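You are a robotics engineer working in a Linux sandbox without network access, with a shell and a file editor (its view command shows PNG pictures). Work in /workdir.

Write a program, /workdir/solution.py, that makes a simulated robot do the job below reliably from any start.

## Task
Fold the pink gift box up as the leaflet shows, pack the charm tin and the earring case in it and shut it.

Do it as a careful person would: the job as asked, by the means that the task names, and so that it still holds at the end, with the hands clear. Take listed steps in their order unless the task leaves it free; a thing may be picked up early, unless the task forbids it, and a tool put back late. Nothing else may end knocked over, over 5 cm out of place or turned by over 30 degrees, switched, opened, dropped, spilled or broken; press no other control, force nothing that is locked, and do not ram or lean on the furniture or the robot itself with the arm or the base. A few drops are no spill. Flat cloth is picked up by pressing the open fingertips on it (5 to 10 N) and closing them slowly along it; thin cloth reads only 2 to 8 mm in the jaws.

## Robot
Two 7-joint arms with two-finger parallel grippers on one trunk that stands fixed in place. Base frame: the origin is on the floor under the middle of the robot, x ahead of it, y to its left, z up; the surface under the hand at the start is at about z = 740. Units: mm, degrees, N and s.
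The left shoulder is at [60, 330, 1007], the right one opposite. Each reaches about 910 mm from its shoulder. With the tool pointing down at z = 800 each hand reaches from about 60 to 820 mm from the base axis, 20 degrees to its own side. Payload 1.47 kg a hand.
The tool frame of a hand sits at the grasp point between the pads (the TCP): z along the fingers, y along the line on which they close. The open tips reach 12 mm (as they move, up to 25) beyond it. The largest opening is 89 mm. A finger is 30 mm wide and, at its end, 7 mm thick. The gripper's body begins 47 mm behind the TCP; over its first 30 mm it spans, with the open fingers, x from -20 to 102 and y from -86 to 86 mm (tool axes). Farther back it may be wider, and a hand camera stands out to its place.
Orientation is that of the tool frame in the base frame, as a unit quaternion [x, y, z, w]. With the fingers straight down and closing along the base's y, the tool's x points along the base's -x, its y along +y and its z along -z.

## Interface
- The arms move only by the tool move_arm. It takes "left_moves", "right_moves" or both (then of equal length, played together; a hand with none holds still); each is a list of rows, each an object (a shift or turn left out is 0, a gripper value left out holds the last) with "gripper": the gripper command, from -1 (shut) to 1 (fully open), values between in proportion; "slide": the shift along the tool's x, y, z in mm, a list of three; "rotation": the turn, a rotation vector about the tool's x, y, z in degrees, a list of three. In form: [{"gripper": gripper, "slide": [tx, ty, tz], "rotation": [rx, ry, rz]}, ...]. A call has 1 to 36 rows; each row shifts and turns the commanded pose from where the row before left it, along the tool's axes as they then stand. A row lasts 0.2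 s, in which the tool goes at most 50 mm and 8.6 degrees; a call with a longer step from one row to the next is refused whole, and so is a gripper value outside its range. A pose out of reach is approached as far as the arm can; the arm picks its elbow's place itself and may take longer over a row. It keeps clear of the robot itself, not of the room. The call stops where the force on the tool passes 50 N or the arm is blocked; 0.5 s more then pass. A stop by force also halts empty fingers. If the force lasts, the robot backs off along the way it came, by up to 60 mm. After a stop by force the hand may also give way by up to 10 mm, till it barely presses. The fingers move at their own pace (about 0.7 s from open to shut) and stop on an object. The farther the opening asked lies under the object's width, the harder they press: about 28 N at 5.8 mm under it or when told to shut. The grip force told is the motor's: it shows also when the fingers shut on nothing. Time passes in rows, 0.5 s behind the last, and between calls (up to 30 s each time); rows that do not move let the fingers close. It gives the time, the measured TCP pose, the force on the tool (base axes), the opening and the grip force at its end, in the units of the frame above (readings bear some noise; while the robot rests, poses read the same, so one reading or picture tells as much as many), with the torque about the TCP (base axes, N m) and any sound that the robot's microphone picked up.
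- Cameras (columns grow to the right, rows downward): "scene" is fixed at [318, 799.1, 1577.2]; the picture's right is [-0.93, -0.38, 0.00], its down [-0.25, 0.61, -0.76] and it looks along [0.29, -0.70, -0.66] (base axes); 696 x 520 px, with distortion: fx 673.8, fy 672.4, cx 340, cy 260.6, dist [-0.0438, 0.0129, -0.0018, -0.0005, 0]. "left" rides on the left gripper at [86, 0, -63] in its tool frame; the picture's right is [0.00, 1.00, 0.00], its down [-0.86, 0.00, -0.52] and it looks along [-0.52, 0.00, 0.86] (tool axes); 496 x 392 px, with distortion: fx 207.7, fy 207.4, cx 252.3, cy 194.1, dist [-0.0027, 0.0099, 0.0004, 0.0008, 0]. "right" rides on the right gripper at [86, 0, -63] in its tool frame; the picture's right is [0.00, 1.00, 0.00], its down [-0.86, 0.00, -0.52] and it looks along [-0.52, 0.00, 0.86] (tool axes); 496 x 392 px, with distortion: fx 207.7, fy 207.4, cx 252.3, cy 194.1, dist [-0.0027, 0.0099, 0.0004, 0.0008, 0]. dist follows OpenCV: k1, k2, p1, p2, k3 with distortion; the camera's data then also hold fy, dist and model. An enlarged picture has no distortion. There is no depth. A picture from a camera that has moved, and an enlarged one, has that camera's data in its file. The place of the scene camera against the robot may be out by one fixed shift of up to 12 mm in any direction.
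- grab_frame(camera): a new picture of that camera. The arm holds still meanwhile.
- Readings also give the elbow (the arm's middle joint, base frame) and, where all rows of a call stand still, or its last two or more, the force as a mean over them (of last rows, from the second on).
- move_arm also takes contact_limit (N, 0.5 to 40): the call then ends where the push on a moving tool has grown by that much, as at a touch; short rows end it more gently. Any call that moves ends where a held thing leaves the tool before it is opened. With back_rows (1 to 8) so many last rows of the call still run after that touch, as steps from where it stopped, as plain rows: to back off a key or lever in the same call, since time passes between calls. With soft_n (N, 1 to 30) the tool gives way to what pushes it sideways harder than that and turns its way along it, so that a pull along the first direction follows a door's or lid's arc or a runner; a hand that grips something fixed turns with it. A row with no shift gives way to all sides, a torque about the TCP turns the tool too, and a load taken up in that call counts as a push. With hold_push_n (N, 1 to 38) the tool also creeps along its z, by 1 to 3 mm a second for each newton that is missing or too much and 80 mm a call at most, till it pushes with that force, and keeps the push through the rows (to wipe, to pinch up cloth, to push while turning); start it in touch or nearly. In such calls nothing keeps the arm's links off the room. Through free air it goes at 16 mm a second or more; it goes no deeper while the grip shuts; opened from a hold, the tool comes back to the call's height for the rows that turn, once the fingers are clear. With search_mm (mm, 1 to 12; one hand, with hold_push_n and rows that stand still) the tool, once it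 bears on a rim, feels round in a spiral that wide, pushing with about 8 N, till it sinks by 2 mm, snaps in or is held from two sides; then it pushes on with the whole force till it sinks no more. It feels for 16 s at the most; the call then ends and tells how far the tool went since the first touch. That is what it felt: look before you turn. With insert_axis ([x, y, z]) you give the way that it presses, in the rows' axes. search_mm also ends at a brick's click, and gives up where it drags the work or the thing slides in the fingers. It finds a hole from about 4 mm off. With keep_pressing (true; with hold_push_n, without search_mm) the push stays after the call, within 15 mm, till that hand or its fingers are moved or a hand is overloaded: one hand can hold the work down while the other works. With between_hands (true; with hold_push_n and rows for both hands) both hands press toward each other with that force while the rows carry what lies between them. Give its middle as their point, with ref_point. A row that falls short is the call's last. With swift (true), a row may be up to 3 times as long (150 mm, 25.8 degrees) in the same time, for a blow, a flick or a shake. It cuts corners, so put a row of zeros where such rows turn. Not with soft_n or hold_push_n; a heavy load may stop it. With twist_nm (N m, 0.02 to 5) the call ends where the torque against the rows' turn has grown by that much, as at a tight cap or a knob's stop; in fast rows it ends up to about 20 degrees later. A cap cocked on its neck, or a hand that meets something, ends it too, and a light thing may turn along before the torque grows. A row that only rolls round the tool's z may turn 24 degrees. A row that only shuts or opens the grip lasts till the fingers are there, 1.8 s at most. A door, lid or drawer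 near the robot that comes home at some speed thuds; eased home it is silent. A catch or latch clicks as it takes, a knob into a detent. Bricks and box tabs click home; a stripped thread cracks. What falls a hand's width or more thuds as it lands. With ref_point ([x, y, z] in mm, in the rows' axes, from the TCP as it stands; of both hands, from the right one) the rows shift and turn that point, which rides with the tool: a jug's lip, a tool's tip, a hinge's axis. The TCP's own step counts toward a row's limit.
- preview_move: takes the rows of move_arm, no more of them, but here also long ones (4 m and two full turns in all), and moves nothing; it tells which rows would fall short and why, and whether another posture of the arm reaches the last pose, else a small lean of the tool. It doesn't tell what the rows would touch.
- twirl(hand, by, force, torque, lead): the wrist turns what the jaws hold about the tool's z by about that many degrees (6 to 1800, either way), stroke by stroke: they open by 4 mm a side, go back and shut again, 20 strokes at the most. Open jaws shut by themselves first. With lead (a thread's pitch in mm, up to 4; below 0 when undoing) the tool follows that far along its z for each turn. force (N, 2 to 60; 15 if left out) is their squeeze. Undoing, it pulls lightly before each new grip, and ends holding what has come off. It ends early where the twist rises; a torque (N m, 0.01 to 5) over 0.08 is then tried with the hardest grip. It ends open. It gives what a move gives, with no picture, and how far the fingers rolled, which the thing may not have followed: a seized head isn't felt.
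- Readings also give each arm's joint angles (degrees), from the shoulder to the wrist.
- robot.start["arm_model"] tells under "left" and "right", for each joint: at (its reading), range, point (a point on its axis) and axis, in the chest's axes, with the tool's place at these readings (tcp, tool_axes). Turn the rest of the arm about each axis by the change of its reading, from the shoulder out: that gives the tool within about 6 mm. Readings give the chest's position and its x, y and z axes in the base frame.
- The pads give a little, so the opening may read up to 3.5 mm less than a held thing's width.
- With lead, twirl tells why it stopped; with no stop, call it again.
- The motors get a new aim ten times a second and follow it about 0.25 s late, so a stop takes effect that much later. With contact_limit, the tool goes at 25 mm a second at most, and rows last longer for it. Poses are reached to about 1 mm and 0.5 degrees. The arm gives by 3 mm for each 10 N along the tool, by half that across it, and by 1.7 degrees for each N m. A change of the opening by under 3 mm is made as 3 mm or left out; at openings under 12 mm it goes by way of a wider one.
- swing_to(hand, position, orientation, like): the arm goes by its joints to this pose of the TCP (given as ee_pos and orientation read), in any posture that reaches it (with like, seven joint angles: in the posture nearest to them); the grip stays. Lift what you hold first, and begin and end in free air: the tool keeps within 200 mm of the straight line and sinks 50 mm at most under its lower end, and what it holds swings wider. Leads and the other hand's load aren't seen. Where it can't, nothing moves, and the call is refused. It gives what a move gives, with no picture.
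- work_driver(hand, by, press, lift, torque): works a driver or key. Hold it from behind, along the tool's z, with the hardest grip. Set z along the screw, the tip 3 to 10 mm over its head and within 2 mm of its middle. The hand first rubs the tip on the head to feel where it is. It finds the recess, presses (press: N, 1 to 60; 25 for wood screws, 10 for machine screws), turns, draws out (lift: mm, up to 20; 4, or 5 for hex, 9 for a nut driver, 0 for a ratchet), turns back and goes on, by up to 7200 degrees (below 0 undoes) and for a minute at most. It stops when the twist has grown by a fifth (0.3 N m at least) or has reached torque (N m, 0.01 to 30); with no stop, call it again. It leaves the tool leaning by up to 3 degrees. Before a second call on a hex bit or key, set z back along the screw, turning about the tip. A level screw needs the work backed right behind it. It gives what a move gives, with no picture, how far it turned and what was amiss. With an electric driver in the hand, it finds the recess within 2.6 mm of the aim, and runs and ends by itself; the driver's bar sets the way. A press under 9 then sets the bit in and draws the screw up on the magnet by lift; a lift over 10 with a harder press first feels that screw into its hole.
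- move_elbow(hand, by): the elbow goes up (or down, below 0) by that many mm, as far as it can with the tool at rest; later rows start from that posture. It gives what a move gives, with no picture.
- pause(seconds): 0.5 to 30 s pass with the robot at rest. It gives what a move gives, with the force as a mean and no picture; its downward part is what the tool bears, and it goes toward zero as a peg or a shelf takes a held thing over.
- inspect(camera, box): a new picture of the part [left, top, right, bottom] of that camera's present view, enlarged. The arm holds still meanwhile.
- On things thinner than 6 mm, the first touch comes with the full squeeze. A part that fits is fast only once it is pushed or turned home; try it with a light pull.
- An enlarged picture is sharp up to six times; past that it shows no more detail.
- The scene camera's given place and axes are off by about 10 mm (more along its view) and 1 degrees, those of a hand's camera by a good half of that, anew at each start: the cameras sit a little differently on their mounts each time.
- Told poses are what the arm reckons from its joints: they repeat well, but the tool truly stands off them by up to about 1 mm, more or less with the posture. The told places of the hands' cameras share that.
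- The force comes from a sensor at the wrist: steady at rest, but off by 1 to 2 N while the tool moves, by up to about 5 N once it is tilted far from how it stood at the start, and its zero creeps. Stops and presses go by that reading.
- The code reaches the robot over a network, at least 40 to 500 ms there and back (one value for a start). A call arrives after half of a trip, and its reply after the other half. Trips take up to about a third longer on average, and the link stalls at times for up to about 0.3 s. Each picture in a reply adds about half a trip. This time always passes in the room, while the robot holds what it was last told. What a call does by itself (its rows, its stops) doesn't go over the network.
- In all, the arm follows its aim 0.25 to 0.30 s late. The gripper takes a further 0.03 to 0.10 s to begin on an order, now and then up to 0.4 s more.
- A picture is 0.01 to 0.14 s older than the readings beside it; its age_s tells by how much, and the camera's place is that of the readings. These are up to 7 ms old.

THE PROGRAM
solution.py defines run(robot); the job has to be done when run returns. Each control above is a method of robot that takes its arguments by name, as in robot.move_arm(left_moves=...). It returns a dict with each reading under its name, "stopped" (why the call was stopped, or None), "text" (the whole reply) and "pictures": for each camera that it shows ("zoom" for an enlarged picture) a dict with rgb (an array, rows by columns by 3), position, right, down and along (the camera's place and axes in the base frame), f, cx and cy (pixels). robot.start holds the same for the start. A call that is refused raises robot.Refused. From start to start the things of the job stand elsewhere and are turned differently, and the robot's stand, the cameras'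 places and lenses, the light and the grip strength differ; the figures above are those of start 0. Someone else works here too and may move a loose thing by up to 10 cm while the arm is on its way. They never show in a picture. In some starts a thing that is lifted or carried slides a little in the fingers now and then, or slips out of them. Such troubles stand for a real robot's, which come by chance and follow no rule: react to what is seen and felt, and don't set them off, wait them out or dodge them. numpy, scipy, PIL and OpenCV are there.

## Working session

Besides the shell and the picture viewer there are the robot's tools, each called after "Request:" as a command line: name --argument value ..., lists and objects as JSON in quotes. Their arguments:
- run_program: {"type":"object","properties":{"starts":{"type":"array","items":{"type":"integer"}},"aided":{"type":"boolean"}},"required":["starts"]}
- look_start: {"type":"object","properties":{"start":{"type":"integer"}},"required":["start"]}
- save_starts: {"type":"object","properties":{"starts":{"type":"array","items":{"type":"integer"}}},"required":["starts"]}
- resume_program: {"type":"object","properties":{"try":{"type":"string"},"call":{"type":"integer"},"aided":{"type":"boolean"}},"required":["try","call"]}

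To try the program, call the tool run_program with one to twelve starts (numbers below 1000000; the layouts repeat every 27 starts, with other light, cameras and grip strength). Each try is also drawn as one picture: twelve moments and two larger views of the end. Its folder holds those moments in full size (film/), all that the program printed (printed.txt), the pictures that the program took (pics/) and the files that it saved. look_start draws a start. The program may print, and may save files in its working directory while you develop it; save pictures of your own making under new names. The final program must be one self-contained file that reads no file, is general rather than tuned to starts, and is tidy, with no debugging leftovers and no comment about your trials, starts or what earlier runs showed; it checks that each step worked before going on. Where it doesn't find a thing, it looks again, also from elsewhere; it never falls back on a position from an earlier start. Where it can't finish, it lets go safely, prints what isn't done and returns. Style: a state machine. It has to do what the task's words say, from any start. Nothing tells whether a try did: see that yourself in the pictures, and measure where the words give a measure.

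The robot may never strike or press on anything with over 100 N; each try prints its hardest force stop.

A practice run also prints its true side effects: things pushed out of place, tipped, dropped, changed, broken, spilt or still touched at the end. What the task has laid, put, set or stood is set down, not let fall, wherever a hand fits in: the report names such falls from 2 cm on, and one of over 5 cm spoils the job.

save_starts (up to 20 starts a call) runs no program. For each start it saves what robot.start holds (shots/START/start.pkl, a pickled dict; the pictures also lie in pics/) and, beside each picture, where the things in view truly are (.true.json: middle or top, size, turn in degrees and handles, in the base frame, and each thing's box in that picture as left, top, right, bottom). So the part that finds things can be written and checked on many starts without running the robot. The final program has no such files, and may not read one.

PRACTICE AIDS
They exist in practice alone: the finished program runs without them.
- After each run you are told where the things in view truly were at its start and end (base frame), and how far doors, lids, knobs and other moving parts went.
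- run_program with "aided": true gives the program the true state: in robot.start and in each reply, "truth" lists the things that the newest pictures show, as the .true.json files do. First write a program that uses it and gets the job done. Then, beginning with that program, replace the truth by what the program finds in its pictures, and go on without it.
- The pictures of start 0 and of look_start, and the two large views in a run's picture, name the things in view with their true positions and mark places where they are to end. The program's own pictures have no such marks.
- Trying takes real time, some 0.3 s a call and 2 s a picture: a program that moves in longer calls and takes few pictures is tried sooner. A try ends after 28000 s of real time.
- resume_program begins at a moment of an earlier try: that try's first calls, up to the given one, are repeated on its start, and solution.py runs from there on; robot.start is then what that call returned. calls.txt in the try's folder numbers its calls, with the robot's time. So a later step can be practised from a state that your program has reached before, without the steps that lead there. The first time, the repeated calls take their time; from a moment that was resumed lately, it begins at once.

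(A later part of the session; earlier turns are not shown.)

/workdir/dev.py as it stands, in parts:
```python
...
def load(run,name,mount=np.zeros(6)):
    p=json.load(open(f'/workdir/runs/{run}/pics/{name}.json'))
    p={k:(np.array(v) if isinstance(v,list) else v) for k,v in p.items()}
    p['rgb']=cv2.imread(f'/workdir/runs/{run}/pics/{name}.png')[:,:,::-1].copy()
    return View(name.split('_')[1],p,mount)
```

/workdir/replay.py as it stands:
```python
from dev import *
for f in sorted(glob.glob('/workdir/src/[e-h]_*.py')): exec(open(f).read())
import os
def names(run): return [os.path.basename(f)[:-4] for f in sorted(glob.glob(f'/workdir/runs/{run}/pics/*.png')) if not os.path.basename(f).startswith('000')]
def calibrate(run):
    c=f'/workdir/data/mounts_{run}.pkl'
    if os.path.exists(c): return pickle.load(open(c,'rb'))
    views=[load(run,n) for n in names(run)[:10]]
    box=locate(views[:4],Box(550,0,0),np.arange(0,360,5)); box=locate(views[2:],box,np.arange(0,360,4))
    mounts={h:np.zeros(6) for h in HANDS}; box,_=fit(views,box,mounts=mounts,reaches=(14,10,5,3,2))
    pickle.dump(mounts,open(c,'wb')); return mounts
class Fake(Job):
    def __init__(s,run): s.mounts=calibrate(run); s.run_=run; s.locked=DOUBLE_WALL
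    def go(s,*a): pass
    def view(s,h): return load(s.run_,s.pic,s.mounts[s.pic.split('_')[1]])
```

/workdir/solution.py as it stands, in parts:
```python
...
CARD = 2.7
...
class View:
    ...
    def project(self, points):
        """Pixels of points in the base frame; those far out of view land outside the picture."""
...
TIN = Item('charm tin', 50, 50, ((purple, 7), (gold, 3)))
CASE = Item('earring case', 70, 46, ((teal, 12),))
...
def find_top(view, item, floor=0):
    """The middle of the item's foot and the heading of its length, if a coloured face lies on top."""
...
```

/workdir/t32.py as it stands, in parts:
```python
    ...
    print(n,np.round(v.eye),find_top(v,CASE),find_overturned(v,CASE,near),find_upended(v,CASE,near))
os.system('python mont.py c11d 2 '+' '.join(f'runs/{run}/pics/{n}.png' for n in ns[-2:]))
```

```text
truly, at the start (base frame, mm): pink gift box middle [541.0, 51.0, 741.0], turned -48.0 degrees; charm tin middle [441.0, 264.0, 748.0], turned 12.0 degrees; pink gift box inside top [543.0, 52.0, 743.0], turned -48.0 degrees; earring case middle [473.0, -270.0, 748.0], turned 0.0 degrees; pink gift box inner wall middle [429.0, -49.0, 741.0], turned to -0.0 degrees (shut 90.0, open 0.0); pink gift box left side middle [470.0, 131.0, 741.0], turned to -0.0 degrees (shut 90.0, open 0.0); pink gift box wall top middle [451.0, -30.0, 741.0], turned to -0.0 degrees (shut 90.0, open 0.0); pink gift box right front ear middle [543.0, -91.0, 741.0], turned to -0.0 degrees (shut 90.0, open 0.0); pink gift box left back ear middle [539.0, 192.0, 741.0], turned to 0.0 degrees (shut 90.0, open 0.0); pink gift box front wall middle [472.0, -11.0, 741.0], turned to -0.0 degrees (shut 90.0, open 0.0); pink gift box left front ear middle [401.0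, 69.0, 741.0], turned to -0.0 degrees (shut 90.0, open 0.0); pink gift box right side middle [612.0, -30.0, 741.0], turned to -0.0 degrees (shut 90.0, open 0.0); pink gift box left lid wing middle [614.0, 243.0, 741.0], turned to 0.0 degrees (shut 90.0, open 0.0); pink gift box back wall middle [610.0, 112.0, 741.0], turned to -0.0 degrees (shut 90.0, open 0.0); pink gift box lid middle [675.0, 170.0, 741.0], turned to -0.0 degrees (shut 90.0, open 0.0); pink gift box right back ear middle [681.0, 31.0, 741.0], turned to 0.0 degrees (shut 90.0, open 0.0)
truly, at the end (base frame, mm): pink gift box inside top [503.0, -26.0, 743.0], turned 0.0 degrees; pink gift box wall top middle [504.0, -92.0, 792.0], turned to 91.6 degrees (shut 90.0, open 0.0); pink gift box front wall middle [504.0, -95.0, 767.0], turned to 89.5 degrees (shut 90.0, open 0.0); pink gift box inner wall middle [504.0, -88.0, 767.0], turned to 87.6 degrees (shut 90.0, open 0.0); pink gift box lid flap middle [504.0, -83.0, 770.0], turned to 86.6 degrees (shut 90.0, open 0.0); pink gift box back wall middle [503.0, 40.0, 767.0], turned to 87.6 degrees (shut 90.0, open 0.0); pink gift box lid middle [503.0, -21.0, 792.0], turned to 93.1 degrees (shut 90.0, open 0.0); pink gift box left side middle [422.0, -29.0, 767.0], turned to 90.9 degrees (shut 90.0, open 0.0)
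truly, parts that move: pink gift box inner wall turns from 90 (shut) to 0 (open) degrees: -0 at the start, -0 to 110 on the way, 87.6 at the end; pink gift box left side turns from 90 (shut) to 0 (open) degrees: -0 at the start, -0 to 135.6 on the way, 90.9 at the end; pink gift box wall top turns from 90 (shut) to 0 (open) degrees: -0 at the start, -0 to 97.5 on the way, 91.6 at the end; pink gift box right front ear turns from 90 (shut) to 0 (open) degrees: -0 at the start, -1.8 to 153.2 on the way, 89.6 at the end; pink gift box left back ear turns from 90 (shut) to 0 (open) degrees: 0 at the start, -2.2 to 172 on the way, 89.5 at the end; pink gift box front wall turns from 90 (shut) to 0 (open) degrees: -0 at the start, -0 to 90.5 on the way, 89.5 at the end; pink gift box left front ear turns from 90 (shut) to 0 (open) degrees: -0 at the start, -2.3 to 151.9 on the way, 89.6 at the end; pink gift box right side turns from 90 (shut) to 0 (open) degrees: -0 at the start, -0 to 135.3 on the way, 90.9 at the end

start 309: the program ran to its end; ended at 750 s after 308 calls; force stops 0; side effects: none; picture: runs/078_start309/film.png
truly, at the start (base frame, mm): pink gift box middle [576.0, -115.0, 741.0], turned -87.0 degrees; charm tin middle [709.0, 208.0, 748.0], turned -56.0 degrees; pink gift box inside top [578.0, -115.0, 743.0], turned -87.0 degrees; earring case middle [617.0, -404.0, 748.0], turned -59.0 degrees; pink gift box left front ear middle [479.0, -12.0, 741.0], turned to -0.0 degrees (shut 90.0, open 0.0); pink gift box left side middle [571.0, -8.0, 741.0], turned to -0.0 degrees (shut 90.0, open 0.0); pink gift box wall top middle [455.0, -120.0, 741.0], turned to -0.0 degrees (shut 90.0, open 0.0); pink gift box front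 wall middle [484.0, -119.0, 741.0], turned to -0.0 degrees (shut 90.0, open 0.0); pink gift box inner wall middle [427.0, -122.0, 741.0], turned to -0.0 degrees (shut 90.0, open 0.0); pink gift box right front ear middle [489.0, -226.0, 741.0], turned to -0.0 degrees (shut 90.0, open 0.0); pink gift box left back ear middle [663.0, -4.0, 741.0], turned to 0.0 degrees (shut 90.0, open 0.0); pink gift box right side middle [581.0, -222.0, 741.0], turned to -0.0 degrees (shut 90.0, open 0.0); pink gift box back wall middle [669.0, -111.0, 741.0], turned to -0.0 degrees (shut 90.0, open 0.0); pink gift box right back ear middle [673.0, -218.0, 741.0], turned to 0.0 degrees (shut 90.0, open 0.0); pink gift box left lid wing middle [754.0, -11.0, 741.0], turned to 0.0 degrees (shut 90.0, open 0.0); pink gift box lid middle [755.0, -107.0, 741.0], turned to -0.0 degrees (shut 90.0, open 0.0)
truly, at the end (base frame, mm): pink gift box inside top [506.0, -22.0, 743.0], turned 0.0 degrees; pink gift box wall top middle [507.0, -87.0, 793.0], turned to 89.9 degrees (shut 90.0, open 0.0); pink gift box front wall middle [507.0, -91.0, 767.0], turned to 89.4 degrees (shut 90.0, open 0.0); pink gift box inner wall middle [507.0, -84.0, 767.0], turned to 89.3 degrees (shut 90.0, open 0.0); pink gift box lid flap middle [507.0, -79.0, 772.0], turned to 87.2 degrees (shut 90.0, open 0.0); pink gift box left back ear middle [453.0, 39.0, 767.0], turned to 89.4 degrees (shut 90.0, open 0.0); pink gift box back wall middle [506.0, 44.0, 767.0], turned to 87.5 degrees (shut 90.0, open 0.0); pink gift box lid middle [506.0, -17.0, 793.0], turned to 92.4 degrees (shut 90.0, open 0.0); pink gift box left lid wing middle [430.0, -20.0, 774.0], turned to 90.8 degrees (shut 90.0, open 0.0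); pink gift box left side middle [425.0, -24.0, 767.0], turned to 89.3 degrees (shut 90.0, open 0.0)
truly, parts that move: pink gift box left front ear turns from 90 (shut) to 0 (open) degrees: -0 at the start, -0.4 to 153 on the way, 89.6 at the end; pink gift box left side turns from 90 (shut) to 0 (open) degrees: -0 at the start, -0.1 to 134.4 on the way, 89.3 at the end; pink gift box wall top turns from 90 (shut) to 0 (open) degrees: -0 at the start, -0 to 92.4 on the way, 89.9 at the end; pink gift box front wall turns from 90 (shut) to 0 (open) degrees: -0 at the start, -0 to 90.5 on the way, 89.4 at the end; pink gift box inner wall turns from 90 (shut) to 0 (open) degrees: -0 at the start, -0 to 110.6 on the way, 89.3 at the end; pink gift box right front ear turns from 90 (shut) to 0 (open) degrees: -0 at the start, -0.9 to 151.6 on the way, 89.6 at the end; pink gift box left back ear turns from 90 (shut) to 0 (open) degrees: 0 at the start, -0.4 to 172 on the way, 89.4 at the end; pink gift box right side turns from 90 (shut) to 0 (open) degrees: -0 at the start, -0 to 134.7 on the way, 89.3 at the end

start 313: the program ran to its end; ended at 892 s after 344 calls; force stops 0; side effects: none; picture: runs/078_start313/film.png
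truly, at the start (base frame, mm): pink gift box middle [497.0, 69.0, 741.0], turned 81.0 degrees; charm tin middle [507.0, 309.0, 748.0], turned 31.0 degrees; pink gift box inside top [495.0, 70.0, 743.0], turned 81.0 degrees; earring case middle [503.0, -259.0, 748.0], turned -161.0 degrees; pink gift box right back ear middle [424.0, 190.0, 741.0], turned to 0.0 degrees (shut 90.0, open 0.0); pink gift box right side middle [514.0, 175.0, 741.0], turned to -0.0 degrees (shut 90.0, open 0.0); pink gift box right lid wing middle [333.0, 193.0, 741.0], turned to 0.0 degrees (shut 90.0, open 0.0); pink gift box right front ear middle [605.0, 160.0, 741.0], turned to -0.0 degrees (shut 90.0, open 0.0); pink gift box left side middle [480.0, -37.0, 741.0], turned to -0.0 degrees (shut 90.0, open 0.0); pink gift box back wall middle [406.0, 84.0, 741.0], turned to -0.0 degrees (shut 90.0, open 0.0); pink gift box left back ear middle [389.0, -22.0, 741.0], turned to 0.0 degrees (shut 90.0, open 0.0); pink gift box left front ear middle [571.0, -51.0, 741.0], turned to -0.0 degrees (shut 90.0, open 0.0); pink gift box lid middle [320.0, 98.0, 741.0], turned to -0.0 degrees (shut 90.0, open 0.0); pink gift box front wall middle [588.0, 54.0, 741.0], turned to -0.0 degrees (shut 90.0, open 0.0); pink gift box left lid wing middle [302.0, 4.0, 741.0], turned to 0.0 degrees (shut 90.0, open 0.0); pink gift box wall top middle [617.0, 50.0, 741.0], turned to 0.0 degrees (shut 90.0, open 0.0)
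truly, at the end (base frame, mm): pink gift box inside top [505.0, -25.0, 743.0], turned 0.0 degrees; pink gift box wall top middle [505.0, -90.0, 793.0], turned to 89.7 degrees (shut 90.0, open 0.0); pink gift box front wall middle [505.0, -93.0, 767.0], turned to 89.4 degrees (shut 90.0, open 0.0); pink gift box inner wall middle [505.0, -86.0, 767.0], turned to 89.5 degrees (shut 90.0, open 0.0); pink gift box lid flap middle [505.0, -82.0, 770.0], turned to 86.6 degrees (shut 90.0, open 0.0); pink gift box left back ear middle [451.0, 37.0, 767.0], turned to 89.5 degrees (shut 90.0, open 0.0); pink gift box back wall middle [504.0, 41.0, 767.0], turned to 87.6 degrees (shut 90.0, open 0.0); pink gift box lid middle [505.0, -19.0, 792.0], turned to 93.1 degrees (shut 90.0, open 0.0); pink gift box left side middle [423.0, -27.0, 767.0], turned to 89.3 degrees (shut 90.0, open 0.0)
truly, parts that move: pink gift box right back ear turns from 90 (shut) to 0 (open) degrees: 0 at the start, -2.8 to 172 on the way, 89.5 at the end; pink gift box right side turns from 90 (shut) to 0 (open) degrees: -0 at the start, -0 to 135.9 on the way, 89.3 at the end; pink gift box right lid wing turns from 90 (shut) to 0 (open) degrees: 0 at the start, 0 to 172 on the way, 91.6 at the end; pink gift box right front ear turns from 90 (shut) to 0 (open) degrees: -0 at the start, -2.8 to 151.8 on the way, 89.6 at the end; pink gift box left side turns from 90 (shut) to 0 (open) degrees: -0 at the start, -0 to 135.2 on the way, 89.3 at the end; pink gift box back wall turns from 90 (shut) to 0 (open) degrees: -0 at the start, -0.6 to 90.5 on the way, 87.6 at the end; pink gift box left back ear turns from 90 (shut) to 0 (open) degrees: 0 at the start, -1.7 to 172 on the way, 89.5 at the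 end; pink gift box left front ear turns from 90 (shut) to 0 (open) degrees: -0 at the start, -1.7 to 151.7 on the way, 89.6 at the end

start 316: the program ran to its end; ended at 751 s after 342 calls; force stops 0; side effects: none; picture: runs/078_start316/film.png
truly, at the start (base frame, mm): pink gift box middle [508.0, -231.0, 741.0], turned 101.0 degrees; charm tin middle [513.0, 83.0, 748.0], turned 98.0 degrees; pink gift box inside top [506.0, -232.0, 743.0], turned 101.0 degrees; earring case middle [510.0, -455.0, 748.0], turned 105.0 degrees; pink gift box left back ear middle [439.0, -354.0, 741.0], turned to 0.0 degrees (shut 90.0, open 0.0); pink gift box left side middle [529.0, -337.0, 741.0], turned to -0.0 degrees (shut 90.0, open 0.0); pink gift box left lid wing middle [348.0, -361.0, 741.0], turned to 0.0 degrees (shut 90.0, open 0.0); pink gift box left front ear middle [620.0, -318.0, 741.0], turned to -0.0 degrees (shut 90.0, open 0.0); pink gift box right side middle [487.0, -126.0, 741.0], turned to -0.0 degrees (shut 90.0, open 0.0); pink gift box back wall middle [417.0, -250.0, 741.0], turned to -0.0 degrees (shut 90.0, open 0.0); pink gift box right front ear middle [578.0, -108.0, 741.0], turned to -0.0 degrees (shut 90.0, open 0.0); pink gift box right back ear middle [397.0, -144.0, 741.0], turned to 0.0 degrees (shut 90.0, open 0.0); pink gift box lid middle [332.0, -267.0, 741.0], turned to -0.0 degrees (shut 90.0, open 0.0); pink gift box front wall middle [598.0, -213.0, 741.0], turned to -0.0 degrees (shut 90.0, open 0.0); pink gift box lid flap middle [251.0, -283.0, 741.0], turned to -0.0 degrees (shut 90.0, open 0.0); pink gift box right lid wing middle [310.0, -173.0, 741.0], turned to 0.0 degrees (shut 90.0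, open 0.0)
truly, at the end (base frame, mm): pink gift box middle [503.0, -27.0, 741.0], turned 0.0 degrees; pink gift box inside top [503.0, -26.0, 743.0], turned 0.0 degrees; pink gift box wall top middle [503.0, -91.0, 792.0], turned to 91.6 degrees (shut 90.0, open 0.0); capsule sign middle [640.0, 610.0, 788.0], turned -90.0 degrees; pink gift box front wall middle [503.0, -94.0, 767.0], turned to 89.4 degrees (shut 90.0, open 0.0); pink gift box inner wall middle [503.0, -87.0, 767.0], turned to 87.6 degrees (shut 90.0, open 0.0); pink gift box lid flap middle [503.0, -83.0, 770.0], turned to 86.7 degrees (shut 90.0, open 0.0); sign rest middle [640.0, 610.0, 751.0], turned -90.0 degrees; pink gift box back wall middle [503.0, 40.0, 767.0], turned to 87.5 degrees (shut 90.0, open 0.0); pink gift box lid middle [503.0, -20.0, 792.0], turned to 93.0 degrees (shut 90.0, open 0.0); pink gift box left lid wing middle [426.0, -23.0, 773.0], turned to 90.0 degrees (shut 90.0, open 0.0); pink gift box left side middle [421.0, -27.0, 767.0], turned to 89.5 degrees (shut 90.0, open 0.0)
truly, parts that move: pink gift box left back ear turns from 90 (shut) to 0 (open) degrees: 0 at the start, -1.6 to 172 on the way, 89.4 at the end; pink gift box left side turns from 90 (shut) to 0 (open) degrees: -0 at the start, -0 to 135.2 on the way, 89.5 at the end; pink gift box left lid wing turns from 90 (shut) to 0 (open) degrees: 0 at the start, 0 to 172 on the way, 90 at the end; pink gift box left front ear turns from 90 (shut) to 0 (open) degrees: -0 at the start, -1.7 to 150.9 on the way, 89.6 at the end; pink gift box right side turns from 90 (shut) to 0 (open) degrees: -0 at the start, -0.1 to 134.4 on the way, 89.4 at the end; pink gift box back wall turns from 90 (shut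) to 0 (open) degrees: -0 at the start, -0.6 to 90.5 on the way, 87.5 at the end; pink gift box right front ear turns from 90 (shut) to 0 (open) degrees: -0 at the start, -0.6 to 153.3 on the way, 89.6 at the end; pink gift box right back ear turns from 90 (shut) to 0 (open) degrees: 0 at the start, -0.5 to 172 on the way, 89.4 at the end

start 317: the program ran to its end; ended at 749 s after 322 calls; force stops 0; side effects: none; picture: runs/078_start317/film.png
truly, at the start (base frame, mm): pink gift box middle [524.0, -98.0, 741.0], turned -127.0 degrees; charm tin middle [531.0, 212.0, 748.0], turned 152.0 degrees; pink gift box inside top [525.0, -99.0, 743.0], turned -127.0 degrees; earring case middle [513.0, -324.0, 748.0], turned 32.0 degrees; pink gift box left front ear middle [516.0, 44.0, 741.0], turned to -0.0 degrees (shut 90.0, open 0.0); pink gift box left side middle [589.0, -13.0, 741.0], turned to -0.0 degrees (shut 90.0, open 0.0); pink gift box right back ear middle [532.0, -238.0, 741.0], turned to 0.0 degrees (shut 90.0, open 0.0); pink gift box right side middle [459.0, -183.0, 741.0], turned to -0.0 degrees (shut 90.0, open 0.0); pink gift box right lid wing middle [610.0, -285.0, 741.0], turned to 0.0 degrees (shut 90.0, open 0.0); pink gift box wall top middle [428.0, -24.0, 741.0], turned to -0.0 degrees (shut 90.0, open 0.0); pink gift box inner wall middle [405.0, -7.0, 741.0], turned to -0.0 degrees (shut 90.0, open 0.0); pink gift box front wall middle [451.0, -42.0, 741.0], turned to -0.0 degrees (shut 90.0, open 0.0); pink gift box left back ear middle [662.0, -69.0, 741.0], turned to 0.0 degrees (shut 90.0, open 0.0); pink gift box right front ear middle [385.0, -126.0, 741.0], turned to -0.0 degrees (shut 90.0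, open 0.0); pink gift box back wall middle [597.0, -154.0, 741.0], turned to -0.0 degrees (shut 90.0, open 0.0); pink gift box lid middle [666.0, -207.0, 741.0], turned to -0.0 degrees (shut 90.0, open 0.0)
truly, at the end (base frame, mm): pink gift box inside top [503.0, -27.0, 743.0], turned 0.0 degrees; pink gift box wall top middle [504.0, -92.0, 792.0], turned to 91.3 degrees (shut 90.0, open 0.0); pink gift box front wall middle [504.0, -95.0, 767.0], turned to 89.4 degrees (shut 90.0, open 0.0); pink gift box inner wall middle [504.0, -88.0, 767.0], turned to 87.9 degrees (shut 90.0, open 0.0); pink gift box lid flap middle [503.0, -83.0, 769.0], turned to 86.4 degrees (shut 90.0, open 0.0); pink gift box lid middle [503.0, -21.0, 791.0], turned to 93.3 degrees (shut 90.0, open 0.0); pink gift box back wall middle [502.0, 39.0, 767.0], turned to 87.6 degrees (shut 90.0, open 0.0); pink gift box left side middle [422.0, -29.0, 767.0], turned to 90.9 degrees (shut 90.0, open 0.0); pink gift box left lid wing middle [426.0, -24.0, 772.0], turned to 90.2 degrees (shut 90.0, open 0.0)
truly, parts that move: pink gift box left front ear turns from 90 (shut) to 0 (open) degrees: -0 at the start, -2.2 to 152.4 on the way, 89.6 at the end; pink gift box left side turns from 90 (shut) to 0 (open) degrees: -0 at the start, -0.1 to 135.5 on the way, 90.9 at the end; pink gift box right back ear turns from 90 (shut) to 0 (open) degrees: 0 at the start, -1.7 to 171.8 on the way, 89.5 at the end; pink gift box right side turns from 90 (shut) to 0 (open) degrees: -0 at the start, -0 to 135.2 on the way, 90.8 at the end; pink gift box right lid wing turns from 90 (shut) to 0 (open) degrees: 0 at the start, 0 to 172 on the way, 90.3 at the end; pink gift box wall top turns from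 90 (shut) to 0 (open) degrees: -0 at the start, -0 to 97.6 on the way, 91.3 at the end; pink gift box inner wall turns from 90 (shut) to 0 (open) degrees: -0 at the start, -0 to 109.9 on the way, 87.9 at the end; pink gift box front wall turns from 90 (shut) to 0 (open) degrees: -0 at the start, -0 to 90.5 on the way, 89.4 at the end

start 320: the program ran to its end; ended at 797 s after 313 calls; force stops 0; side effects: none; picture: runs/078_start320/film.png
truly, at the start (base frame, mm): pink gift box middle [552.0, 80.0, 741.0], turned -93.0 degrees; charm tin middle [572.0, 283.0, 748.0], turned 99.0 degrees; pink gift box inside top [553.0, 80.0, 743.0], turned -93.0 degrees; earring case middle [590.0, -128.0, 748.0], turned -31.0 degrees; pink gift box left front ear middle [465.0, 191.0, 741.0], turned to -0.0 degrees (shut 90.0, open 0.0); pink gift box right front ear middle [454.0, -23.0, 741.0], turned to -0.0 degrees (shut 90.0, open 0.0); pink gift box inner wall middle [402.0, 87.0, 741.0], turned to -0.0 degrees (shut 90.0, open 0.0); pink gift box wall top middle [431.0, 85.0, 741.0], turned to -0.0 degrees (shut 90.0, open 0.0); pink gift box front wall middle [460.0, 84.0, 741.0], turned to -0.0 degrees (shut 90.0, open 0.0); pink gift box left side middle [557.0, 187.0, 741.0], turned to -0.0 degrees (shut 90.0, open 0.0); pink gift box right side middle [547.0, -27.0, 741.0], turned to -0.0 degrees (shut 90.0, open 0.0); pink gift box left back ear middle [649.0, 182.0, 741.0], turned to 0.0 degrees (shut 90.0, open 0.0); pink gift box right back ear middle [638.0, -32.0, 741.0], turned to 0.0 degrees (shut 90.0, open 0.0); pink gift box back wall middle [644.0, 75.0, 741.0], turned to -0.0 degrees (shut 90.0, open 0.0)
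truly, at the end (base frame, mm): pink gift box middle [507.0, -29.0, 741.0], turned 0.0 degrees; pink gift box inside top [507.0, -27.0, 743.0], turned 0.0 degrees; pink gift box wall top middle [507.0, -92.0, 793.0], turned to 89.5 degrees (shut 90.0, open 0.0); pink gift box front wall middle [507.0, -95.0, 767.0], turned to 89.4 degrees (shut 90.0, open 0.0); pink gift box inner wall middle [507.0, -88.0, 767.0], turned to 89.7 degrees (shut 90.0, open 0.0); pink gift box lid flap middle [507.0, -84.0, 771.0], turned to 86.8 degrees (shut 90.0, open 0.0); pink gift box left back ear middle [453.0, 35.0, 767.0], turned to 89.5 degrees (shut 90.0, open 0.0); pink gift box back wall middle [506.0, 39.0, 767.0], turned to 87.5 degrees (shut 90.0, open 0.0); pink gift box lid middle [507.0, -21.0, 792.0], turned to 92.9 degrees (shut 90.0, open 0.0); pink gift box left lid wing middle [430.0, -25.0, 773.0], turned to 90.5 degrees (shut 90.0, open 0.0); pink gift box left side middle [425.0, -29.0, 767.0], turned to 89.3 degrees (shut 90.0, open 0.0)
truly, parts that move: pink gift box left front ear turns from 90 (shut) to 0 (open) degrees: -0 at the start, -0.9 to 153.8 on the way, 89.6 at the end; pink gift box right front ear turns from 90 (shut) to 0 (open) degrees: -0 at the start, -1.7 to 151.7 on the way, 89.6 at the end; pink gift box inner wall turns from 90 (shut) to 0 (open) degrees: -0 at the start, -0 to 110.7 on the way, 89.7 at the end; pink gift box wall top turns from 90 (shut) to 0 (open) degrees: -0 at the start, -0 to 91.7 on the way, 89.5 at the end; pink gift box front wall turns from 90 (shut) to 0 (open) degrees: -0 at the start, -0 to 90.5 on the way, 89.4 at the end; pink gift box left side turns from 90 (shut) to 0 (open) degrees: -0 at the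 start, -0 to 134.7 on the way, 89.3 at the end; pink gift box right side turns from 90 (shut) to 0 (open) degrees: -0 at the start, -0.1 to 135.2 on the way, 89.3 at the end; pink gift box left back ear turns from 90 (shut) to 0 (open) degrees: 0 at the start, -0.9 to 172 on the way, 89.5 at the end

start 321: the program ran to its end; ended at 716 s after 321 calls; force stops 0; side effects: none; picture: runs/078_start321/film.png
truly, at the start (base frame, mm): pink gift box middle [496.0, 67.0, 741.0], turned -100.0 degrees; charm tin middle [588.0, 272.0, 748.0], turned 0.0 degrees; pink gift box inside top [498.0, 67.0, 743.0], turned -100.0 degrees; earring case middle [495.0, -144.0, 748.0], turned -12.0 degrees; pink gift box left side middle [515.0, 173.0, 741.0], turned to -0.0 degrees (shut 90.0, open 0.0); pink gift box left back ear middle [605.0, 156.0, 741.0], turned to 0.0 degrees (shut 90.0, open 0.0); pink gift box right front ear middle [386.0, -22.0, 741.0], turned to -0.0 degrees (shut 90.0, open 0.0); pink gift box left front ear middle [424.0, 189.0, 741.0], turned to -0.0 degrees (shut 90.0, open 0.0); pink gift box right side middle [477.0, -38.0, 741.0], turned to -0.0 degrees (shut 90.0, open 0.0); pink gift box left lid wing middle [692.0, 129.0, 741.0], turned to 0.0 degrees (shut 90.0, open 0.0); pink gift box front wall middle [405.0, 83.0, 741.0], turned to -0.0 degrees (shut 90.0, open 0.0); pink gift box wall top middle [377.0, 88.0, 741.0], turned to -0.0 degrees (shut 90.0, open 0.0); pink gift box inner wall middle [349.0, 93.0, 741.0], turned to -0.0 degrees (shut 90.0, open 0.0); pink gift box right back ear middle [567.0, -54.0, 741.0], turned to 0.0 degrees (shut 90.0, open 0.0); pink gift box back wall middle [587.0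, 51.0, 741.0], turned to -0.0 degrees (shut 90.0, open 0.0); pink gift box lid middle [672.0, 35.0, 741.0], turned to -0.0 degrees (shut 90.0, open 0.0)
truly, at the end (base frame, mm): pink gift box inside top [506.0, -25.0, 743.0], turned 1.0 degrees; pink gift box wall top middle [507.0, -90.0, 793.0], turned to 89.9 degrees (shut 90.0, open 0.0); pink gift box front wall middle [507.0, -94.0, 767.0], turned to 89.4 degrees (shut 90.0, open 0.0); pink gift box inner wall middle [507.0, -86.0, 767.0], turned to 89.3 degrees (shut 90.0, open 0.0); pink gift box lid flap middle [507.0, -82.0, 770.0], turned to 86.5 degrees (shut 90.0, open 0.0); pink gift box back wall middle [506.0, 41.0, 767.0], turned to 87.6 degrees (shut 90.0, open 0.0); pink gift box lid middle [506.0, -20.0, 792.0], turned to 93.3 degrees (shut 90.0, open 0.0); pink gift box left side middle [425.0, -28.0, 767.0], turned to 90.9 degrees (shut 90.0, open 0.0); pink gift box left lid wing middle [429.0, -23.0, 773.0], turned to 89.9 degrees (shut 90.0, open 0.0)
truly, parts that move: pink gift box left side turns from 90 (shut) to 0 (open) degrees: -0 at the start, -0 to 135.8 on the way, 90.9 at the end; pink gift box left back ear turns from 90 (shut) to 0 (open) degrees: 0 at the start, -2.6 to 170.6 on the way, 89.5 at the end; pink gift box right front ear turns from 90 (shut) to 0 (open) degrees: -0 at the start, -2 to 153 on the way, 89.6 at the end; pink gift box left front ear turns from 90 (shut) to 0 (open) degrees: -0 at the start, -2.6 to 151.1 on the way, 89.6 at the end; pink gift box right side turns from 90 (shut) to 0 (open) degrees: -0 at the start, -0.1 to 135.4 on the way, 90.9 at the end; pink gift box left lid wing turns from 90 (shut) to 0 (open) degrees: 0 at the start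, 0 to 172 on the way, 89.9 at the end; pink gift box front wall turns from 90 (shut) to 0 (open) degrees: -0 at the start, -0 to 90.5 on the way, 89.4 at the end; pink gift box wall top turns from 90 (shut) to 0 (open) degrees: -0 at the start, -0 to 93.6 on the way, 89.9 at the end
Trouble in packing the charm tin: the charm tin is not in the fingers

start 322: the program ran to its end; ended at 724 s after 310 calls; force stops 0; side effects: none; picture: runs/078_start322/film.png
truly, at the start (base frame, mm): pink gift box middle [568.0, -69.0, 741.0], turned -83.0 degrees; charm tin middle [517.0, 131.0, 748.0], turned -117.0 degrees; pink gift box inside top [570.0, -68.0, 743.0], turned -83.0 degrees; earring case middle [722.0, -265.0, 748.0], turned -59.0 degrees; pink gift box right front ear middle [489.0, -186.0, 741.0], turned to -0.0 degrees (shut 90.0, open 0.0); pink gift box left front ear middle [464.0, 27.0, 741.0], turned to -0.0 degrees (shut 90.0, open 0.0); pink gift box left side middle [556.0, 38.0, 741.0], turned to -0.0 degrees (shut 90.0, open 0.0); pink gift box right side middle [580.0, -175.0, 741.0], turned to -0.0 degrees (shut 90.0, open 0.0); pink gift box inner wall middle [419.0, -86.0, 741.0], turned to -0.0 degrees (shut 90.0, open 0.0); pink gift box wall top middle [448.0, -83.0, 741.0], turned to -0.0 degrees (shut 90.0, open 0.0); pink gift box front wall middle [476.0, -79.0, 741.0], turned to -0.0 degrees (shut 90.0, open 0.0); pink gift box left back ear middle [647.0, 48.0, 741.0], turned to 0.0 degrees (shut 90.0, open 0.0); pink gift box right back ear middle [672.0, -164.0, 741.0], turned to 0.0 degrees (shut 90.0, open 0.0); pink gift box back wall middle [660.0, -58.0, 741.0], turned to -0.0 degrees (shut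 90.0, open 0.0); pink gift box left lid wing middle [738.0, 48.0, 741.0], turned to 0.0 degrees (shut 90.0, open 0.0)
truly, at the end (base frame, mm): pink gift box inside top [505.0, -25.0, 743.0], turned 0.0 degrees; pink gift box wall top middle [505.0, -90.0, 793.0], turned to 89.5 degrees (shut 90.0, open 0.0); pink gift box front wall middle [505.0, -93.0, 767.0], turned to 89.4 degrees (shut 90.0, open 0.0); pink gift box inner wall middle [505.0, -86.0, 767.0], turned to 89.7 degrees (shut 90.0, open 0.0); pink gift box lid flap middle [505.0, -82.0, 770.0], turned to 86.6 degrees (shut 90.0, open 0.0); pink gift box back wall middle [504.0, 41.0, 767.0], turned to 87.6 degrees (shut 90.0, open 0.0); pink gift box lid middle [505.0, -19.0, 792.0], turned to 93.1 degrees (shut 90.0, open 0.0); pink gift box left side middle [423.0, -27.0, 767.0], turned to 89.4 degrees (shut 90.0, open 0.0); pink gift box left lid wing middle [428.0, -23.0, 773.0], turned to 91.1 degrees (shut 90.0, open 0.0)
truly, parts that move: pink gift box right front ear turns from 90 (shut) to 0 (open) degrees: -0 at the start, -2 to 151.8 on the way, 89.6 at the end; pink gift box left front ear turns from 90 (shut) to 0 (open) degrees: -0 at the start, -1.7 to 151.7 on the way, 89.6 at the end; pink gift box left side turns from 90 (shut) to 0 (open) degrees: -0 at the start, -0.1 to 135.2 on the way, 89.4 at the end; pink gift box right side turns from 90 (shut) to 0 (open) degrees: -0 at the start, -0 to 135.4 on the way, 89.4 at the end; pink gift box inner wall turns from 90 (shut) to 0 (open) degrees: -0 at the start, -0 to 110.1 on the way, 89.7 at the end; pink gift box wall top turns from 90 (shut) to 0 (open) degrees: -0 at the start, -0 to 91.6 on the way, 89.5 at the end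; pink gift box front wall turns from 90 (shut) to 0 (open) degrees: -0 at the start, -0 to 90.5 on the way, 89.4 at the end; pink gift box left back ear turns from 90 (shut) to 0 (open) degrees: 0 at the start, -1.7 to 172 on the way, 89.5 at the end

start 323: the program ran to its end; ended at 786 s after 318 calls; force stops 0; side effects: none; picture: runs/078_start323/film.png
truly, at the start (base frame, mm): pink gift box middle [551.0, 47.0, 741.0], turned -75.0 degrees; charm tin middle [590.0, 274.0, 748.0], turned 52.0 degrees; pink gift box inside top [552.0, 48.0, 743.0], turned -75.0 degrees; earring case middle [536.0, -210.0, 748.0], turned -8.0 degrees; pink gift box right front ear middle [490.0, -80.0, 741.0], turned to -0.0 degrees (shut 90.0, open 0.0); pink gift box inner wall middle [407.0, 8.0, 741.0], turned to -0.0 degrees (shut 90.0, open 0.0); pink gift box wall top middle [434.0, 15.0, 741.0], turned to -0.0 degrees (shut 90.0, open 0.0); pink gift box front wall middle [462.0, 23.0, 741.0], turned to -0.0 degrees (shut 90.0, open 0.0); pink gift box right side middle [579.0, -56.0, 741.0], turned to -0.0 degrees (shut 90.0, open 0.0); pink gift box left front ear middle [433.0, 126.0, 741.0], turned to -0.0 degrees (shut 90.0, open 0.0); pink gift box left side middle [522.0, 151.0, 741.0], turned to -0.0 degrees (shut 90.0, open 0.0); pink gift box right back ear middle [668.0, -31.0, 741.0], turned to 0.0 degrees (shut 90.0, open 0.0); pink gift box back wall middle [640.0, 72.0, 741.0], turned to -0.0 degrees (shut 90.0, open 0.0); pink gift box left back ear middle [611.0, 175.0, 741.0], turned to 0.0 degrees (shut 90.0, open 0.0); pink gift box right lid wing middle [752.0, 3.0, 741.0], turned to 0.0 degrees (shut 90.0, open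 0.0)
truly, at the end (base frame, mm): pink gift box inside top [504.0, -26.0, 743.0], turned 0.0 degrees; pink gift box wall top middle [504.0, -92.0, 793.0], turned to 89.1 degrees (shut 90.0, open 0.0); pink gift box front wall middle [505.0, -95.0, 767.0], turned to 89.4 degrees (shut 90.0, open 0.0); pink gift box inner wall middle [504.0, -88.0, 767.0], turned to 90.1 degrees (shut 90.0, open 0.0); pink gift box lid flap middle [504.0, -83.0, 770.0], turned to 86.8 degrees (shut 90.0, open 0.0); pink gift box lid middle [504.0, -21.0, 792.0], turned to 92.9 degrees (shut 90.0, open 0.0); pink gift box back wall middle [504.0, 40.0, 767.0], turned to 87.5 degrees (shut 90.0, open 0.0); pink gift box left lid wing middle [427.0, -24.0, 773.0], turned to 90.4 degrees (shut 90.0, open 0.0); pink gift box left side middle [422.0, -28.0, 767.0], turned to 89.3 degrees (shut 90.0, open 0.0)
truly, parts that move: pink gift box right front ear turns from 90 (shut) to 0 (open) degrees: -0 at the start, -1.1 to 151.8 on the way, 89.6 at the end; pink gift box inner wall turns from 90 (shut) to 0 (open) degrees: -0 at the start, -0 to 111.3 on the way, 90.1 at the end; pink gift box wall top turns from 90 (shut) to 0 (open) degrees: -0 at the start, -0 to 91.1 on the way, 89.1 at the end; pink gift box front wall turns from 90 (shut) to 0 (open) degrees: -0 at the start, -0 to 90.5 on the way, 89.4 at the end; pink gift box right side turns from 90 (shut) to 0 (open) degrees: -0 at the start, -0.1 to 134.8 on the way, 89.3 at the end; pink gift box left front ear turns from 90 (shut) to 0 (open) degrees: -0 at the start, -2.3 to 150.2 on the way, 89.6 at the end; pink gift box left side turns from 90 (shut) to 0 (open) degrees: -0 at the start, -0 to 135.6 on the way, 89.3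 at the end; pink gift box right back ear turns from 90 (shut) to 0 (open) degrees: 0 at the start, -1.1 to 172 on the way, 89.5 at the end
```

```bash
cd /workdir; cat > t33.py <<'E'
from replay import *
import cv2
S=[297,299,302,305,309,313,316,317,320,321,322,323]
tiles=[];ends=[]
for s in S:
    run=f'078_start{s}'; m=calibrate(run)
    for n in names(run)[::-1]:
        v=load(run,n,m[n.split('_')[1]]); a,b=find_top(v,TIN,CARD),find_top(v,CASE,CARD)
        if a and b:
            print(s,n,names(run)[-1],np.round(a.p[:2]),np.round(b.p[:2]),round(b.heading)); break
    im=cv2.imread(f'runs/{run}/pics/{n}.png'); c=v.project(np.array([505.,-22,760])).astype(int)
    im=cv2.copyMakeBorder(im,150,150,150,150,0)[c[1]+50:c[1]+250,c[0]+30:c[0]+270].copy()
    cv2.putText(im,str(s),(4,16),0,0.6,(0,0,255),2); tiles.append(im)
    f=sorted(glob.glob(f'runs/{run}/film/*.png'))[-1]; e=cv2.imread(f); e=cv2.resize(e,(360,int(360*e.shape[0]/e.shape[1])))
    cv2.putText(e,str(s),(4,16),0,0.6,(0,0,255),2); ends.append(e)
cv2.imwrite('my/c12b.png',np.vstack([np.hstack(tiles[i:i+4]) for i in (0,4,8)]))
cv2.imwrite('my/c12c.png',np.vstack([np.hstack(ends[i:i+4]) for i in (0,4,8)]))
E
python t33.py
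```

```text
297 368_left 386_left [543. -23.] [472. -23.] 0
299 354_left 372_left [550. -21.] [477. -21.] 1
302 341_left 359_left [546. -22.] [474. -22.] 0
305 344_left 363_left [546. -26.] [472. -25.] 0
309 334_left 352_left [545. -19.] [475. -20.] 1
313 375_left 393_left [545. -22.] [473. -21.] 1
316 371_left 389_left [547. -24.] [473. -24.] 180
317 350_left 369_left [543. -23.] [473. -23.] 180
320 340_left 360_left [544. -23.] [478. -22.] 0
321 348_left 367_left [548. -24.] [473. -22.] 1
322 337_left 356_left [546. -24.] [472. -22.] 1
323 345_left 364_left [545. -25.] [471. -25.] 0
```

View /workdir/my/c12b.png

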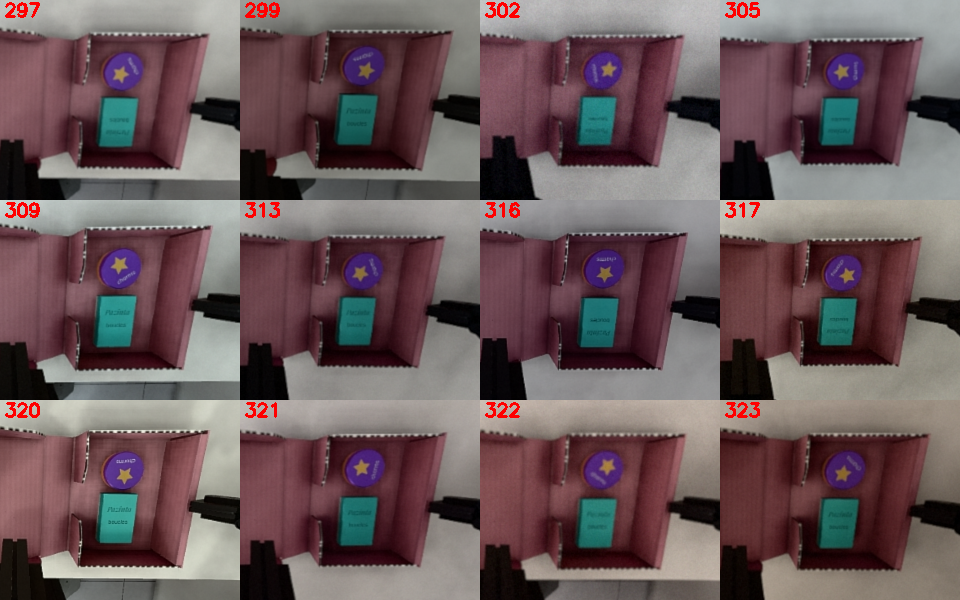

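View /workdir/my/c12c.png

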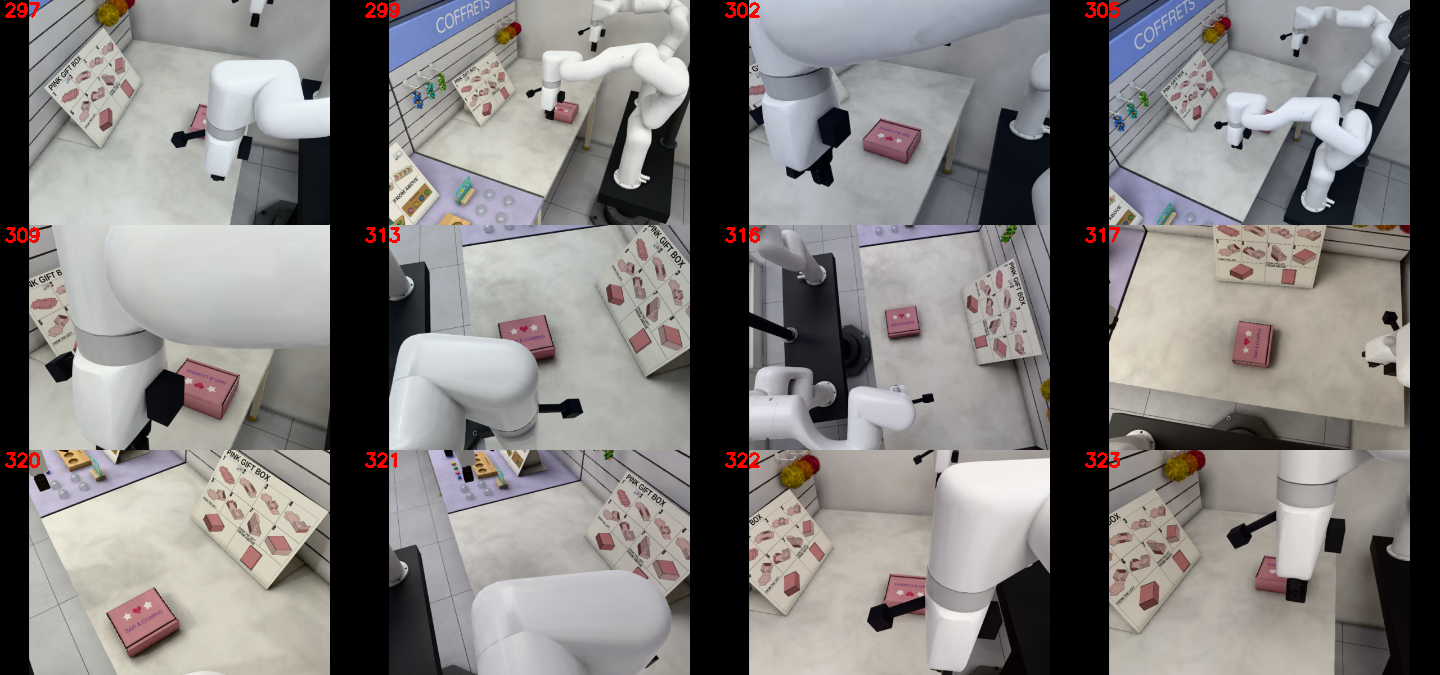

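```bash
cd /workdir && cat > t34.py <<'E'
from replay import *
import cv2
S=[297,299,302,305,309,313,316,317,320,321,322,323]
tiles=[]
for s in S:
    run=f'078_start{s}'; m=calibrate(run); n=names(run)[-1]
    v=load(run,n,m[n.split('_')[1]])
    im=cv2.imread(f'runs/{run}/pics/{n}.png'); c=v.project(np.array([505.,-22,770])).astype(int)
    im=cv2.copyMakeBorder(im,150,150,150,150,0)[c[1]+70:c[1]+230,c[0]+50:c[0]+250].copy()
    cv2.putText(im,str(s),(4,16),0,0.6,(0,0,255),2); tiles.append(im)
cv2.imwrite('my/c12d.png',np.vstack([np.hstack(tiles[i:i+6]) for i in (0,6)]))
for s in (297,321):
    run=f'078_start{s}'; m=calibrate(run); print(s)
    for n in names(run)[-24:-6]:
        v=load(run,n,m[n.split('_')[1]]); r=[find_top(v,i) for i in (TIN,CASE)]
        print('  ',n,np.round(v.eye),*[(np.round(x.p[:2]).tolist(),round(x.heading),round(x.misfit,1)) if x else None for x in r])
E
python t34.py
```

```text
297
   244_left [ 693.  127. 1042.] ([755.0, 349.0], 110, 3.0) None
   255_left [ 696.  130. 1043.] ([755.0, 349.0], 107, 3.0) None
   259_right [ 572. -125. 1050.] None ([685.0, -307.0], 115, 2.4)
   267_right [ 553. -117. 1050.] None ([685.0, -307.0], 116, 2.2)
   274_left [ 552.  301. 1041.] None None
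   284_left [ 554.  301. 1041.] None None
   290_left [ 553.  190. 1041.] None None
   300_left [ 551.  156. 1040.] None None
   304_left [839. 347. 885.] ([753.0, 347.0], 63, 4.2) None
   313_left [753. -30. 897.] None None
   319_left [626. -26. 904.] ([540.0, -22.0], 135, 2.4) None
   321_left [ 550.  126. 1042.] ([543.0, -25.0], 138, 2.9) None
   326_right [ 721. -386.  894.] None ([684.0, -305.0], 115, 3.7)
   333_left [ 551.  126. 1042.] ([543.0, -25.0], 138, 3.1) None
   337_right [ 717. -382.  893.] None ([728.0, -267.0], 116, 4.8)
   339_right [ 763. -343.  893.] None ([727.0, -267.0], 116, 3.3)
   347_right [ 555. -165.  904.] None None
   353_right [554. -22. 911.] ([542.0, -22.0], 129, 1.1) ([469.0, -23.0], 180, 3.5)
321
   226_left [ 641.  123. 1040.] ([626.0, 365.0], 40, 2.6) None
   237_left [ 644.  125. 1041.] ([626.0, 365.0], 40, 2.7) None
   241_right [ 522. -129. 1045.] None ([550.0, -321.0], 78, 1.9)
   249_right [ 554. -122. 1046.] None ([550.0, -321.0], 78, 2.0)
   255_left [ 551.  309. 1040.] ([627.0, 364.0], 156, 1.5) None
   265_left [ 550.  309. 1040.] ([626.0, 364.0], 90, 2.0) None
   272_left [ 550.  197. 1040.] ([627.0, 365.0], 172, 2.6) None
   282_left [ 549.  164. 1040.] ([626.0, 365.0], 1, 2.8) None
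   286_left [708. 374. 885.] ([625.0, 363.0], 150, 3.6) None
   294_left [ 552.  134. 1041.] None None
   297_left [ 661.  367. 1078.] ([578.0, 430.0], 90, 2.0) None
   299_left [659. 448. 884.] ([578.0, 429.0], 155, 3.7) None
   307_left [754. -19. 896.] None None
   313_left [629. -17. 903.] ([543.0, -23.0], 91, 6.2) None
   315_left [ 550.  135. 1038.] ([548.0, -26.0], 139, 2.9) None
   320_right [ 577. -239.  889.] None ([551.0, -321.0], 78, 3.1)
   327_right [ 561. -170.  900.] None None
   333_right [558. -27. 906.] ([549.0, -23.0], 135, 1.1) ([472.0, -22.0], 1, 3.1)
```

View /workdir/my/c12d.png

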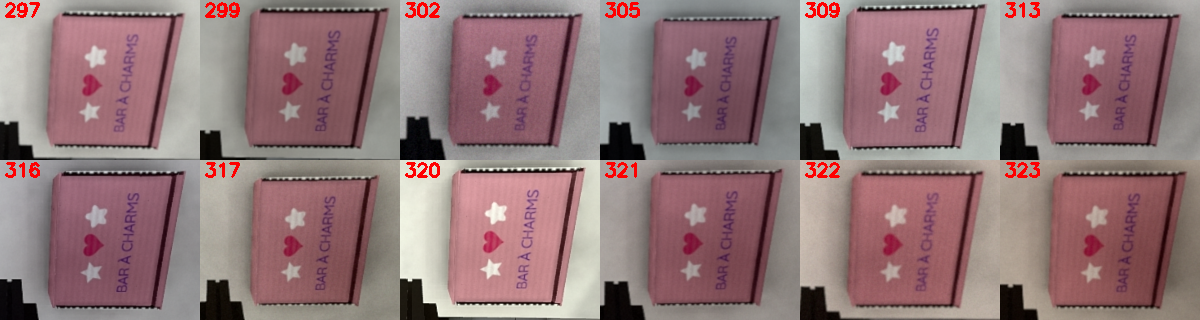

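```bash
cd /workdir && python - <<'E'
L=[l.split() for l in open('runs/078_start321/calls.txt')]
print([' '.join(l) for l in L[248:272]])
E
ls runs/078_start321/pics | grep png | cat -n | grep -E "286_|294_"; grep grab_frame runs/078_start321/calls.txt | cat -n | sed -n '32,48p'
```

```text
['249 576.0 s move_arm', '250 576.1 s grab_frame', '251 579.2 s move_arm', '252 579.3 s grab_frame', '253 582.0 s move_arm', '254 582.1 s grab_frame', '255 583.2 s move_arm', '256 585.0 s move_arm', '257 586.6 s move_arm', '258 587.7 s move_arm', '259 589.3 s move_arm', '260 594.0 s move_arm', '261 595.4 s move_arm', '262 595.5 s grab_frame', '263 597.6 s move_arm', '264 600.3 s move_arm', '265 602.6 s move_arm', '266 604.1 s move_arm', '267 606.1 s move_arm', '268 606.2 s grab_frame', '269 609.5 s move_arm', '270 609.6 s grab_frame', '271 611.8 s move_arm', '272 614.3 s swing_to']
    39	286_left.png
    40	294_left.png
    32	214 488.9 s grab_frame
    33	223 515.2 s grab_frame
    34	229 528.7 s grab_frame
    35	238 552.5 s grab_frame
    36	242 562.3 s grab_frame
    37	250 576.1 s grab_frame
    38	252 579.3 s grab_frame
    39	254 582.1 s grab_frame
    40	262 595.5 s grab_frame
    41	268 606.2 s grab_frame
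    42	270 609.6 s grab_frame
    43	274 618.5 s grab_frame
    44	281 628.9 s grab_frame
    45	287 639.4 s grab_frame
    46	289 642.2 s grab_frame
    47	293 651.0 s grab_frame
    48	295 652.8 s grab_frame
```

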